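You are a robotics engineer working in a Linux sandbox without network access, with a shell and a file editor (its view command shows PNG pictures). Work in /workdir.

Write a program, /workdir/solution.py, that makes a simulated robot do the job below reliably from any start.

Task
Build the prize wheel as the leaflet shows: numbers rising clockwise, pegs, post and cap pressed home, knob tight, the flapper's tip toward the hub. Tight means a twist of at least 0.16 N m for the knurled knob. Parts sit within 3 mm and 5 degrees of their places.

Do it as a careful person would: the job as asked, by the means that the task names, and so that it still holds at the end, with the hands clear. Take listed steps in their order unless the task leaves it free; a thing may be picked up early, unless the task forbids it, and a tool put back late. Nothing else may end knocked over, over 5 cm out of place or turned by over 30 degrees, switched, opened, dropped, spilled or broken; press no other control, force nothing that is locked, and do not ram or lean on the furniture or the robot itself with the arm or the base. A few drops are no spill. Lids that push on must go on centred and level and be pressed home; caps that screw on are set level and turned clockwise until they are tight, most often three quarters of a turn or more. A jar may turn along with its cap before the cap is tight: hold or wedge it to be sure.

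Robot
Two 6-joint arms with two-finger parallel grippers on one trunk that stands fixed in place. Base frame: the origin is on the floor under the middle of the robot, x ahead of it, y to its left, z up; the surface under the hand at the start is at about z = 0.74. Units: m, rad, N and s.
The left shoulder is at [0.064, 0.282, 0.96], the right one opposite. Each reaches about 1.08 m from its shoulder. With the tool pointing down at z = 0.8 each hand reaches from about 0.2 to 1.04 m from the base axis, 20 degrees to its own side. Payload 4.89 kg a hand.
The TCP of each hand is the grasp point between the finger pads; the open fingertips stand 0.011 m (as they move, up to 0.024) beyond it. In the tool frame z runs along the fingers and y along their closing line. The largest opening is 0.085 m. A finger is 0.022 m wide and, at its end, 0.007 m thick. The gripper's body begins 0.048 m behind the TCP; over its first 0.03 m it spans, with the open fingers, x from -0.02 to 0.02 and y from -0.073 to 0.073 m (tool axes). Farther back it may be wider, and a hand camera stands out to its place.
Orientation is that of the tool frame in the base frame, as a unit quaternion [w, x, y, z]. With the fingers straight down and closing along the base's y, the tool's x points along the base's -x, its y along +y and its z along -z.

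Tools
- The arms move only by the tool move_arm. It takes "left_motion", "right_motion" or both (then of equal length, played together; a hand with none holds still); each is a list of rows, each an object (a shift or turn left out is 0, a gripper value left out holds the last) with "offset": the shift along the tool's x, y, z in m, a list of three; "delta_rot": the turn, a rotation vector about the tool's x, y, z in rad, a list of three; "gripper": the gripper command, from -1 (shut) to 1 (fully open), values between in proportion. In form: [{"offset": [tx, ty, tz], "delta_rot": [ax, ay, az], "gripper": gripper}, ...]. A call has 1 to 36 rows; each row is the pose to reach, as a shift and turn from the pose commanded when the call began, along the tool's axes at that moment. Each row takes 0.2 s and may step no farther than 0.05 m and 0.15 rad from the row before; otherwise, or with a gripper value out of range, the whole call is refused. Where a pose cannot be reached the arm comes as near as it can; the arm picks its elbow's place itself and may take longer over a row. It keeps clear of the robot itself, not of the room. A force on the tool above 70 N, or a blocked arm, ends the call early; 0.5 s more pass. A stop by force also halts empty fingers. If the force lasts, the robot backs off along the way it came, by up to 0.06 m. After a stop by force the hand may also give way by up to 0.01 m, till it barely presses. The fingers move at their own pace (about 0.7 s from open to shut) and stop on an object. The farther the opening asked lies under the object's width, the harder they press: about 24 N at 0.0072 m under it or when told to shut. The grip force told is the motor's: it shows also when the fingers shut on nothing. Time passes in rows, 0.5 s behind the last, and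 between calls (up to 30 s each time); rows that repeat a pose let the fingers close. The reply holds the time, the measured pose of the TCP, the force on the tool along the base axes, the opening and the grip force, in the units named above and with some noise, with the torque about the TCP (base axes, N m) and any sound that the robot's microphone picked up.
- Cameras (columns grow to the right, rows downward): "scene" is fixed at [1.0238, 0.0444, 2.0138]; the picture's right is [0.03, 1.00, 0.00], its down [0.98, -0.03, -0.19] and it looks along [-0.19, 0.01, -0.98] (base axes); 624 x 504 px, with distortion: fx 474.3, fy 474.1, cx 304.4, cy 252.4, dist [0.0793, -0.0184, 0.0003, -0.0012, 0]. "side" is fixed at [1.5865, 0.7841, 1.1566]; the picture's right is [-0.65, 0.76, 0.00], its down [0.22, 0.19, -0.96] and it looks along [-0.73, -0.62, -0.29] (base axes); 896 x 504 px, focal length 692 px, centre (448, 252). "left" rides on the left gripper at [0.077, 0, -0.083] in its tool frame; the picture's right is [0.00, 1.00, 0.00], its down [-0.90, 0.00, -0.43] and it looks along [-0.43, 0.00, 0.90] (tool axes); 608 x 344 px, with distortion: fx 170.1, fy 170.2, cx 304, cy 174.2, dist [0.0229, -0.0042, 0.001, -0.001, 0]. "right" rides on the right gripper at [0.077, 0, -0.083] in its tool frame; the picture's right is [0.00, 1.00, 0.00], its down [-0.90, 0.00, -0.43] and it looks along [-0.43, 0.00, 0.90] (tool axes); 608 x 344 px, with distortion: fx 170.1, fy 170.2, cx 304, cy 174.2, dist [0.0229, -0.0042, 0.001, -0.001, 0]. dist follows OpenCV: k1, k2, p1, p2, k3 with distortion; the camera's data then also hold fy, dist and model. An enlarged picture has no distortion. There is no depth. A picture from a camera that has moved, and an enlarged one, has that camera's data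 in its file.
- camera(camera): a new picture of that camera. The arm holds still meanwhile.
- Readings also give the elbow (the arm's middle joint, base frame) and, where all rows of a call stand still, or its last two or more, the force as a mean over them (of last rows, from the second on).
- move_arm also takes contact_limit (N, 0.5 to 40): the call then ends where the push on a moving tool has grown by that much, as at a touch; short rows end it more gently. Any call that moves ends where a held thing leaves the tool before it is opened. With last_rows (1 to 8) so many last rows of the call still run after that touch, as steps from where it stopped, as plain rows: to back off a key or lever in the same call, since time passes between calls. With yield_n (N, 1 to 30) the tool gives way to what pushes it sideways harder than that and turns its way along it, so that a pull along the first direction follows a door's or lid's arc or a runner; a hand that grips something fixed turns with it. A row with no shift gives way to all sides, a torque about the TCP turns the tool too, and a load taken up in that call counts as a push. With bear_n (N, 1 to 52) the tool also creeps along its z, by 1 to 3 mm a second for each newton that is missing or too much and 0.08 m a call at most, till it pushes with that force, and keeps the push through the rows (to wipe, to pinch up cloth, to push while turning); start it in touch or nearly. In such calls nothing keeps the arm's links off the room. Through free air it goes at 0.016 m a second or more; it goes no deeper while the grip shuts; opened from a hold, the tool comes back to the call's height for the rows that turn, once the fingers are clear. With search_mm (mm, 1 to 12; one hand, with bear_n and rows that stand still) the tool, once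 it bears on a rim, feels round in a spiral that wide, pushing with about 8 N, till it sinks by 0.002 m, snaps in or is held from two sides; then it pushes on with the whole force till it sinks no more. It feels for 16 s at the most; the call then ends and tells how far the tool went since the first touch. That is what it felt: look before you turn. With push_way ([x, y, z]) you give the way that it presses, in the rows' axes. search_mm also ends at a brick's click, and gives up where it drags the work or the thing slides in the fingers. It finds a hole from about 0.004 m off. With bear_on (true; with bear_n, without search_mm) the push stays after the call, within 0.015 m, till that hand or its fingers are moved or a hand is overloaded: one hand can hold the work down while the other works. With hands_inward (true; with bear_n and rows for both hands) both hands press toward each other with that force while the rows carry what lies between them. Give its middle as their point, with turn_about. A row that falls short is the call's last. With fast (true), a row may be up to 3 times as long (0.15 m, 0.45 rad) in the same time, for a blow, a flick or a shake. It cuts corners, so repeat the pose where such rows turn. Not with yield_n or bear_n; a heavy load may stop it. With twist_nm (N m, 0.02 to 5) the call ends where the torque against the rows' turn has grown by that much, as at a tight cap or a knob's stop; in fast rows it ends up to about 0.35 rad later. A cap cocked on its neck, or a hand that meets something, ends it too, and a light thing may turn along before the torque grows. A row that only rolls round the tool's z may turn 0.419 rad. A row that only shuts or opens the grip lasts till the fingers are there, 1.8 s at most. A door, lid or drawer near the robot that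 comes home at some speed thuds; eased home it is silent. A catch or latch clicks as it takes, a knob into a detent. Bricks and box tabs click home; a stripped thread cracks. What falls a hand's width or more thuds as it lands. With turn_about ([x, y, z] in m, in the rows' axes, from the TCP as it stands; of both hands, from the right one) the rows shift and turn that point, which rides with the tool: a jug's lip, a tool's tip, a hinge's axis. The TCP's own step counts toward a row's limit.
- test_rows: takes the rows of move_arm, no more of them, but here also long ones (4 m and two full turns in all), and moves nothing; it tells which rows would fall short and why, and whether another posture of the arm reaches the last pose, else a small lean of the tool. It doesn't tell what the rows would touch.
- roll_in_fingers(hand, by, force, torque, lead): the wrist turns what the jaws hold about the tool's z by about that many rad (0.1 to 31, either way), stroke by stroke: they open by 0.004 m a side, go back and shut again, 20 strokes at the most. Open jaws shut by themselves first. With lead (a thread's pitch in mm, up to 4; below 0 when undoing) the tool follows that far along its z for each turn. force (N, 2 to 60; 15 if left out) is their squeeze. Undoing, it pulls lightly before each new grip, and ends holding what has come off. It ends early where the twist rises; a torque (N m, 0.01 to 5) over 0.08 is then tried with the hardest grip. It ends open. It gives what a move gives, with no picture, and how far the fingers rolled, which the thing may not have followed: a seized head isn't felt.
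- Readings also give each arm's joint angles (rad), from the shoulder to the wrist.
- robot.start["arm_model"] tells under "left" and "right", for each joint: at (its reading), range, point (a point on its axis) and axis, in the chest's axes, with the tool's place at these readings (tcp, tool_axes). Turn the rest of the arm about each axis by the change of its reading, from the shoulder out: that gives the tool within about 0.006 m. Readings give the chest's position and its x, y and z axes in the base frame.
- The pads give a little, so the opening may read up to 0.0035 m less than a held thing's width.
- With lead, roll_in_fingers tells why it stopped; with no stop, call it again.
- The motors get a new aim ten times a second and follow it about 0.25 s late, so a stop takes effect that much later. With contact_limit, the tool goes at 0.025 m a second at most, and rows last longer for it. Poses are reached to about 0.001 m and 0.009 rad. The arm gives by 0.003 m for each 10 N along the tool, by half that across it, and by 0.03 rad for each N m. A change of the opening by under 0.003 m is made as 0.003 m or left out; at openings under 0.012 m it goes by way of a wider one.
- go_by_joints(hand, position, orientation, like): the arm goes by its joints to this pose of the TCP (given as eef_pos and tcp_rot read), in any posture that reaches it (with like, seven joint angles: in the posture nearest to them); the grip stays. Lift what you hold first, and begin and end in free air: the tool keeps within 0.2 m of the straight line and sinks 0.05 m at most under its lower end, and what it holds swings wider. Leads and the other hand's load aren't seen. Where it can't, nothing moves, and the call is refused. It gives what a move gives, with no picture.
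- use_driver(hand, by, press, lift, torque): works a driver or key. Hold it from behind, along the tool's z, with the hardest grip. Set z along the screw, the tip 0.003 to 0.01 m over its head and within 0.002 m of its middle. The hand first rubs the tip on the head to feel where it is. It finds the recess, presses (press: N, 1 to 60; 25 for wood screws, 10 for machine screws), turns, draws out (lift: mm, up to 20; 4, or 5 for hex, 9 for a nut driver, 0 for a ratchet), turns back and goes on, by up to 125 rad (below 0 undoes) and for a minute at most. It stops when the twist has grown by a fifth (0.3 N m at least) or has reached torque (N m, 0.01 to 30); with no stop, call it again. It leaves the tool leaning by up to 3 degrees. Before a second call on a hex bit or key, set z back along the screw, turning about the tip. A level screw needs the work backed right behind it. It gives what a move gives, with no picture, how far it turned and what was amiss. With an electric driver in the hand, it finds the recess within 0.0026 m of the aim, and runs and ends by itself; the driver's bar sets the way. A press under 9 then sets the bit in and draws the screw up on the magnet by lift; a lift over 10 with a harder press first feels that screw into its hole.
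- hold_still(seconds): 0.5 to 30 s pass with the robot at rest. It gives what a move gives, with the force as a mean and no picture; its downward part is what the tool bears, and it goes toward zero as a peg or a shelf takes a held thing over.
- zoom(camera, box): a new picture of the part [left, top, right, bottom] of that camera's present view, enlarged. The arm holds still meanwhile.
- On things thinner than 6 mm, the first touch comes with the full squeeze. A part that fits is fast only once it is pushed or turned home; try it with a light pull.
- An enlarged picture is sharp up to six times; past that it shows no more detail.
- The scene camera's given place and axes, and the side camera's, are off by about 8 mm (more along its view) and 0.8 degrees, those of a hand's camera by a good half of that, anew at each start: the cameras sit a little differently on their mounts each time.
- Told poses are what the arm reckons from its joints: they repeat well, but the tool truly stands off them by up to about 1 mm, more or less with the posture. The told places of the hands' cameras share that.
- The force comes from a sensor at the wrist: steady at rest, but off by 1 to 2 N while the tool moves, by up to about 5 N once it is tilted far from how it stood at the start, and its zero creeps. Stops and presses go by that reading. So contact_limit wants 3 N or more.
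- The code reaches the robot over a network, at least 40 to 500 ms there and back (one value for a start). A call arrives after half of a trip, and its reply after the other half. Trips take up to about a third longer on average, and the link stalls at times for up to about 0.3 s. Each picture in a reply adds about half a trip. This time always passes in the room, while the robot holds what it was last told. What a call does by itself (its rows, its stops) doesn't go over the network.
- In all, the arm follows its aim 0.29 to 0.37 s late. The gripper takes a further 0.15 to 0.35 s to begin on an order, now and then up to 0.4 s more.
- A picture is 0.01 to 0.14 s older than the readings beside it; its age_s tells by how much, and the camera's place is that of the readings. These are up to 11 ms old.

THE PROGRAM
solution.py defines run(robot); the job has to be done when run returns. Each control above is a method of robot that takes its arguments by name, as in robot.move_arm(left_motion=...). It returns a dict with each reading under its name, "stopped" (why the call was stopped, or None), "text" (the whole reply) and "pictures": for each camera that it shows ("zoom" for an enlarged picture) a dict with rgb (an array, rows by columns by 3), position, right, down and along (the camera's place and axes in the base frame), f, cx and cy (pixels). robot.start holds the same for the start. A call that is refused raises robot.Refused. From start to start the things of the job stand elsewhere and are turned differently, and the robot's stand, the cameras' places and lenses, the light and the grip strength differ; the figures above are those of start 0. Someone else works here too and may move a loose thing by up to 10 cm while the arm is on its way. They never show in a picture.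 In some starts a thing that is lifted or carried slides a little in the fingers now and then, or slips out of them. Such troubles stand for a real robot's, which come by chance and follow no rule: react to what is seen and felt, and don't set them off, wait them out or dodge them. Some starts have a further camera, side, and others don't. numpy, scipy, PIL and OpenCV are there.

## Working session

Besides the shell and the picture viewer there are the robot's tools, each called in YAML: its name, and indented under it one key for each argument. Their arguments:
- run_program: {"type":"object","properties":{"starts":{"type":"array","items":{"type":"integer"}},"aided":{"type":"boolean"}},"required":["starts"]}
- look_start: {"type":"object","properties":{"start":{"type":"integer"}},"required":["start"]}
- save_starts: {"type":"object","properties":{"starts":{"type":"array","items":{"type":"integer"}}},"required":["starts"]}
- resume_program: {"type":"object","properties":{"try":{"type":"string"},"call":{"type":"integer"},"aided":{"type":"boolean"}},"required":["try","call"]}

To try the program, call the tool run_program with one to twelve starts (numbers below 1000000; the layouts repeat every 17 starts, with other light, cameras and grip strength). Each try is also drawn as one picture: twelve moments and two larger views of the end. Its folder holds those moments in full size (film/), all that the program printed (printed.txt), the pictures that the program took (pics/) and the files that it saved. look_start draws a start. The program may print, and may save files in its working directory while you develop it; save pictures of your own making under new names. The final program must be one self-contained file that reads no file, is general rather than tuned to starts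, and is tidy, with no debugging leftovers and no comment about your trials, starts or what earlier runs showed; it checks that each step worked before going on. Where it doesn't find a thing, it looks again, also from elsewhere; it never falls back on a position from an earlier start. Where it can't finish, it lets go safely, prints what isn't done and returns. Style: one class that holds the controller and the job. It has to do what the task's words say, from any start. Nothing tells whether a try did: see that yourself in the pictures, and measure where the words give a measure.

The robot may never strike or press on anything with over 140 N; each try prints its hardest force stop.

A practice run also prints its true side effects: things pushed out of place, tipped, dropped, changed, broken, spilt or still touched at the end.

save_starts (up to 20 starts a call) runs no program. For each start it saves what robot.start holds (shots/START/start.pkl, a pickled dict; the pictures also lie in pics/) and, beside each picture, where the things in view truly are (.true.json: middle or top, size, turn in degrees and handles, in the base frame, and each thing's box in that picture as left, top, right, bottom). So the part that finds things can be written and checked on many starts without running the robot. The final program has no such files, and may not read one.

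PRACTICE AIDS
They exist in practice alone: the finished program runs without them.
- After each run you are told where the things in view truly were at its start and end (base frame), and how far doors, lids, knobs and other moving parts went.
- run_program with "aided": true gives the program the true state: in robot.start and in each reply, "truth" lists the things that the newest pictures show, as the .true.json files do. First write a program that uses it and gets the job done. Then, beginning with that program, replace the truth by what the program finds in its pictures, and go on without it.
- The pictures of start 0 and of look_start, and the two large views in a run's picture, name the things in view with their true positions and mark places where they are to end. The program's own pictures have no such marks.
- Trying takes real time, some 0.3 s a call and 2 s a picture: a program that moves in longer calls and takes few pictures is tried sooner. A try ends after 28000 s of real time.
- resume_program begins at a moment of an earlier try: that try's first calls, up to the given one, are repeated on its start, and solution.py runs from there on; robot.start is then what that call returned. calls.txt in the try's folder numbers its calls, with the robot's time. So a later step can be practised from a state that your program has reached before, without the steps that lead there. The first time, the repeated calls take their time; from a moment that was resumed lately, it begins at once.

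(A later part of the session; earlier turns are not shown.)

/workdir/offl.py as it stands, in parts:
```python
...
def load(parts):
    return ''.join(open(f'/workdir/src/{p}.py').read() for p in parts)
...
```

```bash
cd /workdir; python3 - <<'E'
import pickle,numpy as np
np.set_printoptions(precision=2,suppress=True,linewidth=170)
for f in('004','005'):
  last=None
  for d in pickle.load(open(f'runs/{f}_start0/metro.pkl','rb')):
    if d['pose'] is None: continue
    p,M=d['pose']; k=d['pic']
    if last is not None and np.allclose(last,p): continue
    last=p
    print(d['cam'],p,M[:,2],M[:,0],1000*M.T@(np.array(k['position'])-p),1000*M.T@k['along'])
E
```

```text
left [ 0.74 -0.04  0.88] [ 0.  0. -1.] [-1.  0.  0.] [ 76.9   0.1 -82.1] [-430.1    1.2  902.8]
left [ 0.74 -0.04  0.88] [-0. -0. -1.] [-0.54  0.84 -0.  ] [ 76.95   0.09 -82.37] [-428.44    1.74  903.51]
left [ 0.74 -0.04  0.88] [ 0. -0. -1.] [ 0.41  0.91 -0.  ] [ 77.04  -0.03 -82.14] [-428.24    0.09  903.62]
left [ 0.74 -0.04  0.88] [-0.  0. -1.] [-0.54  0.84  0.  ] [ 76.79  -0.19 -82.17] [-429.73    2.22  902.95]
left [ 0.74 -0.04  0.88] [-0.  0. -1.] [-1. -0.  0.] [ 76.96   0.32 -82.05] [-431.41    0.33  902.14]
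left [ 0.74 -0.04  0.88] [ 0.  0. -1.] [-0.55 -0.84 -0.  ] [ 76.71  -0.24 -82.37] [-431.49    1.12  902.12]
left [ 0.74 -0.04  0.88] [ 0. -0. -1.] [ 0.42 -0.91  0.  ] [ 76.61  -0.09 -82.37] [-430.98    0.05  902.38]
left [ 0.74 -0.04  0.88] [-0. -0. -1.] [-0.54 -0.84  0.  ] [ 77.05  -0.24 -81.96] [-432.91    0.11  901.37]
left [ 0.79 -0.04  0.96] [ 0. -0. -1.] [-1.  0. -0.] [ 76.77  -0.05 -82.31] [-429.79    1.36  902.93]
left [ 0.77 -0.08  0.96] [-0.  0. -1.] [-0.54  0.84  0.  ] [ 76.85   0.3  -82.67] [-429.06    1.13  903.25]
left [ 0.72 -0.09  0.96] [-0.  0. -1.] [0.42 0.91 0.  ] [ 76.82   0.06 -82.12] [-428.5     0.19  903.64]
left [ 0.77 -0.08  0.96] [-0.  0. -1.] [-0.54  0.84  0.  ] [ 77.06   0.1  -82.36] [-428.82    2.2   903.45]
left [ 0.79 -0.04  0.96] [-0.  0. -1.] [-1.    0.01  0.  ] [ 76.93   0.04 -82.49] [-431.51    1.68  902.18]
left [0.77 0.   0.96] [ 0.  0. -1.] [-0.54 -0.84 -0.  ] [ 76.73  -0.01 -82.43] [-431.03   -0.5   902.36]
left [0.72 0.01 0.96] [ 0.  0. -1.] [ 0.41 -0.91 -0.  ] [ 76.7   -0.22 -82.18] [-431.05   -1.52  902.37]
left [0.77 0.   0.96] [ 0. -0. -1.] [-0.54 -0.84  0.  ] [ 76.76  -0.19 -82.33] [-432.71   -0.64  901.59]
left [0.74 0.1  0.83] [-0.    0.01 -1.  ] [-1.  0.  0.] [ 76.73   0.34 -82.49] [-430.71    1.44  902.51]
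left [0.74 0.11 0.83] [ 0. -0. -1.] [-0.36 -0.93  0.  ] [ 77.09   0.09 -82.5 ] [-433.16   -0.93  901.32]
left [0.74 0.11 0.83] [ 0. -0. -1.] [-1. -0.  0.] [ 76.7   -0.36 -82.2 ] [-431.51    2.08  902.2 ]
left [0.74 0.1  0.83] [ 0.  0. -1.] [-0.36  0.93  0.  ] [ 76.91   0.42 -82.21] [-429.      1.21  903.32]
left [0.57 0.02 0.86] [-0.  0. -1.] [-0.07  1.    0.  ] [ 77.08   0.31 -82.08] [-429.07   -1.16  903.34]
left [0.57 0.02 0.86] [ 0.  0. -1.] [0.59 0.81 0.  ] [ 76.87  -0.02 -82.29] [-429.66   -1.4   903.05]
left [0.71 0.2  0.83] [ 0.  0. -1.] [-0.36  0.93  0.  ] [ 76.89   0.26 -82.7 ] [-429.02   -0.45  903.33]
left [0.71 0.2  0.83] [-0. -0. -1.] [-1.  0.  0.] [ 77.06  -0.12 -82.25] [-430.3     2.47  902.74]
left [0.71 0.2  0.83] [-0. -0. -1.] [-0.36 -0.93  0.  ] [ 76.87  -0.15 -82.19] [-432.67    1.09  901.6 ]
left [0.71 0.2  0.83] [-0.    0.01 -1.  ] [ 0.59 -0.81 -0.01] [ 76.82  -0.36 -82.31] [-430.44   -0.62  902.63]
left [0.71 0.2  0.83] [ 0.  0. -1.] [-0.88 -0.48 -0.  ] [ 76.84  -0.08 -82.4 ] [-431.17    0.5   902.18]
left [0.63 0.2  0.83] [-0.   -0.01 -1.  ] [-0.36  0.93 -0.01] [ 76.72   0.13 -82.62] [-429.03   -0.02  903.29]
left [0.63 0.2  0.83] [ 0. -0. -1.] [-1.  0. -0.] [ 76.73  -0.21 -82.75] [-430.09    1.22  902.86]
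left [0.63 0.2  0.83] [-0.  0. -1.] [ 0.59 -0.81 -0.  ] [ 76.99   0.16 -82.01] [-431.48   -1.94  902.05]
left [0.63 0.2  0.83] [ 0.  0. -1.] [-0.88 -0.48 -0.  ] [ 76.75  -0.34 -82.19] [-430.74    1.19  902.45]
left [0.59 0.29 0.83] [ 0. -0. -1.] [-0.35  0.93 -0.  ] [ 76.77   0.11 -82.45] [-428.56    0.97  903.42]
left [0.59 0.29 0.83] [-0.  0. -1.] [-1. -0.  0.] [ 76.96  -0.04 -82.25] [-431.21    1.99  902.35]
left [0.59 0.29 0.83] [-0.  0. -1.] [ 0.59 -0.81 -0.  ] [ 76.96  -0.05 -82.44] [-431.02   -2.73  902.37]
left [0.59 0.29 0.83] [ 0. -0. -1.] [-0.88 -0.48 -0.  ] [ 76.83  -0.   -82.41] [-430.77    1.67  902.42]
left [0.73 0.29 0.83] [ 0. -0. -1.] [-0.37  0.93 -0.  ] [ 77.19   0.06 -82.33] [-429.06    0.25  903.31]
left [0.73 0.29 0.83] [ 0.  0. -1.] [-1.  0. -0.] [ 76.54   0.32 -82.35] [-429.79    0.01  902.87]
left [0.73 0.29 0.83] [-0. -0. -1.] [-0.36 -0.93  0.  ] [ 76.76  -0.11 -82.39] [-432.9     0.03  901.5 ]
left [0.73 0.29 0.83] [-0. -0. -1.] [ 0.59 -0.81  0.  ] [ 77.06  -0.03 -82.23] [-431.13   -1.29  902.21]
left [0.73 0.29 0.83] [-0. -0. -1.] [-0.88 -0.48  0.  ] [ 76.82   0.18 -82.35] [-431.7    -0.05  902.07]
left [0.9  0.28 0.83] [ 0.    0.01 -1.  ] [-0.36  0.93  0.01] [ 76.9   -0.28 -82.22] [-429.19    0.75  903.26]
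left [0.9  0.28 0.83] [ 0.   -0.01 -1.  ] [-1.  0. -0.] [ 76.84  -0.05 -82.36] [-431.1     1.88  902.27]
left [0.9  0.28 0.83] [-0. -0. -1.] [-0.36 -0.93  0.  ] [ 76.89  -0.05 -82.39] [-432.83    0.75  901.5 ]
left [0.9  0.28 0.83] [-0.01  0.   -1.  ] [ 0.59 -0.81 -0.01] [ 76.82   0.21 -82.41] [-430.8    -1.97  902.42]
left [0.9  0.28 0.83] [ 0.  0. -1.] [-0.88 -0.48 -0.  ] [ 76.98  -0.12 -82.4 ] [-431.38    1.52  902.18]
left [0.9  0.17 0.84] [ 0.  0. -1.] [-1.  0. -0.] [ 76.97   0.11 -82.31] [-430.69    1.56  902.43]
left [0.9  0.17 0.84] [-0.  0. -1.] [-0.88 -0.48 -0.  ] [ 76.86  -0.14 -82.54] [-430.3     0.72  902.72]
left [0.9  0.17 0.84] [ 0.  0. -1.] [-0.88  0.48  0.  ] [ 76.93  -0.06 -82.5 ] [-429.94    1.3   902.9 ]
left [0.86 0.06 0.83] [-0. -0. -1.] [-1.  0. -0.] [ 76.9    0.12 -82.3 ] [-430.2     1.47  902.7 ]
left [0.86 0.06 0.83] [ 0. -0. -1.] [-0.88 -0.48  0.  ] [ 76.64   0.15 -82.32] [-431.68    1.24  902.07]
left [0.86 0.06 0.83] [-0.  0. -1.] [-0.88  0.48  0.  ] [ 76.82   0.17 -82.3 ] [-430.67    1.63  902.54]
right [ 0.89 -0.36  0.9 ] [-0. -0. -1.] [-1.  0.  0.] [ 76.57   0.43 -82.95] [-431.21    0.81  902.24]
right [ 0.89 -0.36  0.9 ] [ 0.  0. -1.] [-0.54  0.84  0.  ] [ 76.45   0.67 -83.03] [-428.53    0.46  903.59]
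right [ 0.89 -0.36  0.9 ] [ 0.  0. -1.] [0.42 0.91 0.  ] [ 77.09   0.51 -83.37] [-428.6    -1.09  903.48]
right [ 0.89 -0.36  0.9 ] [ 0.  0. -1.] [-0.54  0.84  0.  ] [ 76.56   0.5  -83.13] [-428.19    1.39  903.59]
right [ 0.89 -0.36  0.9 ] [ 0. -0. -1.] [-1. -0.  0.] [ 76.5   -0.11 -83.3 ] [-430.2     1.55  902.8 ]
right [ 0.89 -0.36  0.9 ] [ 0.  0. -1.] [-0.54 -0.84 -0.  ] [ 76.62  -0.32 -83.5 ] [-432.19   -0.2   901.8 ]
right [ 0.89 -0.36  0.9 ] [-0.  0. -1.] [ 0.42 -0.91 -0.  ] [ 77.13  -0.21 -82.93] [-430.91   -2.38  902.32]
right [ 0.89 -0.36  0.9 ] [ 0.  0. -1.] [-0.54 -0.84 -0.  ] [ 76.76  -0.43 -83.3 ] [-432.71    0.3   901.6 ]
right [ 0.89 -0.36  0.83] [ 0.  0. -1.] [-1.   -0.01 -0.  ] [ 76.74  -0.04 -83.35] [-430.9    -0.19  902.36]
right [ 0.89 -0.36  0.83] [-0. -0. -1.] [-0.26  0.96 -0.  ] [ 77.01   0.1  -83.39] [-429.14    1.08  903.25]
right [ 0.89 -0.36  0.83] [ 0.  0. -1.] [-1. -0. -0.] [ 76.37   0.05 -83.41] [-429.69   -0.06  902.93]
right [ 0.89 -0.36  0.83] [ 0.  0. -1.] [-0.27 -0.96 -0.  ] [ 77.06  -0.16 -83.22] [-432.95   -0.47  901.42]
right [ 0.81 -0.17  0.82] [ 0.  0. -1.] [-0.27 -0.96 -0.  ] [ 76.94  -0.23 -83.02] [-432.98   -0.98  901.32]
right [ 0.81 -0.17  0.82] [-0. -0. -1.] [-1. -0.  0.] [ 76.77  -0.48 -83.25] [-431.01    2.35  902.24]
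right [ 0.8  -0.17  0.82] [ 0. -0. -1.] [-0.26  0.96 -0.  ] [ 76.83   0.18 -83.22] [-428.18    1.82  903.7 ]
right [ 0.8  -0.17  0.82] [ 0.  0. -1.] [0.66 0.75 0.  ] [ 77.     0.31 -83.2 ] [-428.76   -1.93  903.37]
right [ 0.8  -0.17  0.82] [-0.  0. -1.] [-0.54  0.84  0.  ] [ 76.62   0.35 -83.06] [-429.83    1.6   902.89]
right [ 0.74 -0.04  0.88] [-0.01  0.   -1.  ] [-1.    0.01  0.01] [ 76.6   -0.29 -83.24] [-430.21    2.36  902.74]
right [ 0.74 -0.04  0.88] [-0. -0. -1.] [-0.54  0.84 -0.  ] [ 76.71   0.28 -83.57] [-428.46    0.66  903.61]
right [ 0.74 -0.04  0.88] [ 0. -0. -1.] [ 0.42  0.91 -0.  ] [ 77.     0.52 -83.48] [-427.18    0.57  904.16]
right [ 0.74 -0.04  0.88] [ 0.  0. -1.] [-0.55  0.84  0.  ] [ 76.57   0.4  -83.29] [-428.63   -0.98  903.44]
right [ 0.74 -0.04  0.88] [-0. -0. -1.] [-1.  0.  0.] [ 76.43   0.03 -83.1 ] [-431.31    1.42  902.18]
right [ 0.74 -0.04  0.88] [-0. -0. -1.] [-0.54 -0.84  0.  ] [ 76.88  -0.48 -83.06] [-433.18   -0.05  901.37]
right [ 0.74 -0.04  0.88] [ 0.  0. -1.] [ 0.42 -0.91 -0.  ] [ 76.66  -0.35 -83.12] [-432.23   -0.46  901.69]
right [ 0.74 -0.04  0.88] [-0.  0. -1.] [-0.54 -0.84 -0.  ] [ 76.65  -0.14 -83.17] [-432.17   -0.12  901.82]
right [ 0.58 -0.12  0.87] [-0.01 -0.   -1.  ] [-0.07 -1.    0.  ] [ 76.82  -1.03 -83.38] [-431.79    0.7   902.02]
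right [ 0.58 -0.12  0.87] [ 0.  0. -1.] [ 0.59 -0.81 -0.  ] [ 77.32  -0.25 -83.14] [-431.64   -1.32  902.1 ]
right [ 0.48 -0.44  0.84] [ 0.  0. -1.] [-1. -0. -0.] [ 76.4    0.51 -83.2 ] [-430.21    0.48  902.7 ]
right [ 0.48 -0.44  0.84] [ 0.  0. -1.] [-0.55 -0.84 -0.  ] [ 76.5   -0.11 -83.  ] [-431.93    0.85  901.9 ]
right [ 0.48 -0.44  0.84] [ 0. -0. -1.] [ 0.42 -0.91  0.  ] [ 76.95  -0.42 -83.1 ] [-432.2    -0.49  901.8 ]
right [ 0.48 -0.44  0.84] [ 0.  0. -1.] [-0.54 -0.84 -0.  ] [ 76.54  -0.27 -83.1 ] [-432.19   -0.2   901.8 ]
right [ 0.48 -0.44  0.84] [-0. -0. -1.] [-1.  0. -0.] [ 76.3   -0.27 -83.5 ] [-431.      2.43  902.4 ]
right [ 0.48 -0.44  0.84] [-0. -0. -1.] [-0.54  0.84  0.  ] [ 76.67   0.47 -82.94] [-430.44    0.89  902.66]
left [ 0.71 -0.04  0.91] [ 0.  0. -1.] [-1.  0.  0.] [ 76.3   0.2 -82.3] [-430.2    1.3  902.7]
left [ 0.76 -0.04  0.92] [-0.3  -0.   -0.96] [-0.96  0.    0.3 ] [ 76.68  -0.3  -82.05] [-430.38    2.81  902.57]
left [ 0.65 -0.04  0.89] [ 0.33 -0.   -0.94] [-0.94 -0.   -0.33] [ 76.85   0.06 -82.72] [-429.6     0.44  903.03]
left [0.75 0.03 0.9 ] [-0.25 -0.48 -0.84] [-0.96 -0.01  0.29] [ 76.61   0.17 -83.07] [-430.15    1.49  902.7 ]
left [ 0.75 -0.05  0.9 ] [-0.28  0.05 -0.96] [-0.96 -0.    0.29] [ 77.17  -0.06 -82.76] [-431.68    0.83  902.01]
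left [ 0.75 -0.    0.91] [-0.08 -0.43 -0.9 ] [-0.16 -0.89  0.44] [ 76.73   0.08 -82.43] [-431.3     0.3   902.24]
left [ 0.73 -0.12  0.89] [ 0.05  0.29 -0.96] [-0.16 -0.94 -0.3 ] [ 77.07   0.01 -82.41] [-431.95   -0.76  901.93]
left [ 0.74 -0.04  0.92] [-0.2  -0.   -0.98] [-0.98  0.    0.2 ] [ 76.52  -0.25 -82.48] [-430.88    1.43  902.37]
left [ 0.74 -0.05  0.92] [-0.22  0.17 -0.96] [-0.85  0.46  0.27] [ 76.55   0.32 -82.19] [-428.66    0.54  903.53]
left [0.73 0.04 0.89] [ 0.04 -0.29 -0.96] [-0.17  0.94 -0.29] [ 77.14   0.28 -82.49] [-429.47    1.26  903.13]
left [ 0.71 -0.04  0.91] [ 0. -0. -1.] [-1. -0.  0.] [ 76.7    0.04 -82.4 ] [-430.21    1.88  902.8 ]
left [0.77 0.1  0.84] [-0.44  0.   -0.9 ] [-0.9   0.    0.44] [ 76.62   0.17 -82.44] [-431.41    1.26  902.2 ]
left [0.73 0.15 0.84] [ 0.09 -0.48 -0.87] [-0.15  0.86 -0.49] [ 77.23   0.45 -82.8 ] [-428.19   -0.99  903.76]
left [0.74 0.1  0.85] [ 0.  0. -1.] [-1. -0. -0.] [ 76.94  -0.18 -82.45] [-429.8     1.83  902.97]
left [0.73 0.01 0.88] [ 0.08 -0.47 -0.88] [-0.15  0.87 -0.47] [ 77.41  -0.1  -82.07] [-430.48   -0.21  902.54]
left [ 0.72 -0.01  0.89] [ 0.16 -0.25 -0.95] [-0.52  0.8  -0.3 ] [ 76.96   0.33 -82.51] [-429.92    0.93  902.83]
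left [ 0.74 -0.06  0.9 ] [-0.05  0.29 -0.95] [-0.16  0.94  0.3 ] [ 76.7   -0.04 -82.31] [-428.46    0.67  903.55]
left [0.57 0.07 0.87] [-0.01 -0.39 -0.92] [ 0.03  0.92 -0.39] [ 77.3    0.15 -82.47] [-428.06   -0.71  903.81]
left [0.61 0.07 0.87] [-0.28 -0.39 -0.88] [ 0.52  0.71 -0.48] [ 77.23   0.07 -82.53] [-428.71    0.21  903.49]
left [0.57 0.03 0.88] [ 0. -0. -1.] [-0.17  0.98 -0.  ] [ 77.12   0.08 -82.12] [-430.47    0.6   902.62]
left [0.8  0.22 0.86] [ 0.25  0.17 -0.95] [-0.78 -0.56 -0.3 ] [ 76.81   0.15 -82.04] [-431.32    0.53  902.16]
left [0.8  0.22 0.86] [ 0.24  0.18 -0.96] [-0.78 -0.55 -0.3 ] [ 76.78  -0.13 -82.56] [-430.82    1.19  902.49]
left [0.8  0.22 0.86] [ 0.24  0.17 -0.96] [-0.77 -0.56 -0.29] [ 76.81  -0.23 -82.3 ] [-430.83    1.11  902.35]
left [0.8  0.22 0.86] [ 0.24  0.17 -0.96] [-0.78 -0.56 -0.29] [ 76.88   0.08 -82.26] [-431.39    0.28  902.19]
right [ 0.7 -0.2  1. ] [ 0.  0. -1.] [-1.  0.  0.] [ 76.4   0.2 -83.3] [-430.5    2.3  902.6]
right [ 0.71 -0.04  0.91] [ 0.  0. -1.] [-1.  0.  0.] [ 76.5  -0.5 -83.2] [-430.7    2.3  902.5]
right [ 0.77 -0.04  0.91] [-0.39  0.   -0.92] [-0.92 -0.    0.39] [ 76.57   0.   -83.29] [-429.37    1.44  903.11]
right [ 0.66 -0.04  0.89] [ 0.34 -0.01 -0.94] [-0.94 -0.   -0.34] [ 76.3   -0.27 -82.97] [-430.08    1.17  902.8 ]
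right [ 0.75 -0.11  0.9 ] [-0.26  0.48 -0.84] [-0.95  0.    0.3 ] [ 76.5    0.39 -83.44] [-430.82    0.87  902.41]
right [ 0.75 -0.    0.91] [-0.27 -0.24 -0.93] [-0.96  0.    0.28] [ 76.56  -0.   -83.05] [-430.77    0.03  902.51]
right [ 0.75 -0.07  0.91] [-0.09  0.42 -0.9 ] [-0.15  0.89  0.43] [ 76.84   0.25 -83.3 ] [-428.7     0.71  903.39]
right [0.73 0.04 0.9 ] [ 0.05 -0.29 -0.96] [-0.16  0.94 -0.29] [ 76.68   0.45 -83.21] [-429.1    -0.1   903.25]
right [ 0.74 -0.04  0.92] [-0.2  -0.   -0.98] [-0.98  0.    0.2 ] [ 76.54  -0.25 -83.52] [-430.82    2.53  902.43]
right [ 0.75 -0.01  0.91] [-0.08 -0.43 -0.9 ] [-0.15 -0.89  0.43] [ 77.05  -0.14 -83.4 ] [-431.99   -0.72  901.89]
right [ 0.73 -0.12  0.89] [ 0.05  0.29 -0.96] [-0.16 -0.94 -0.29] [ 76.71  -0.52 -83.27] [-430.74    0.59  902.48]
right [ 0.71 -0.04  0.91] [ 0.  0. -1.] [-1. -0. -0.] [ 76.6   -0.25 -83.  ] [-430.7     1.04  902.5 ]
```

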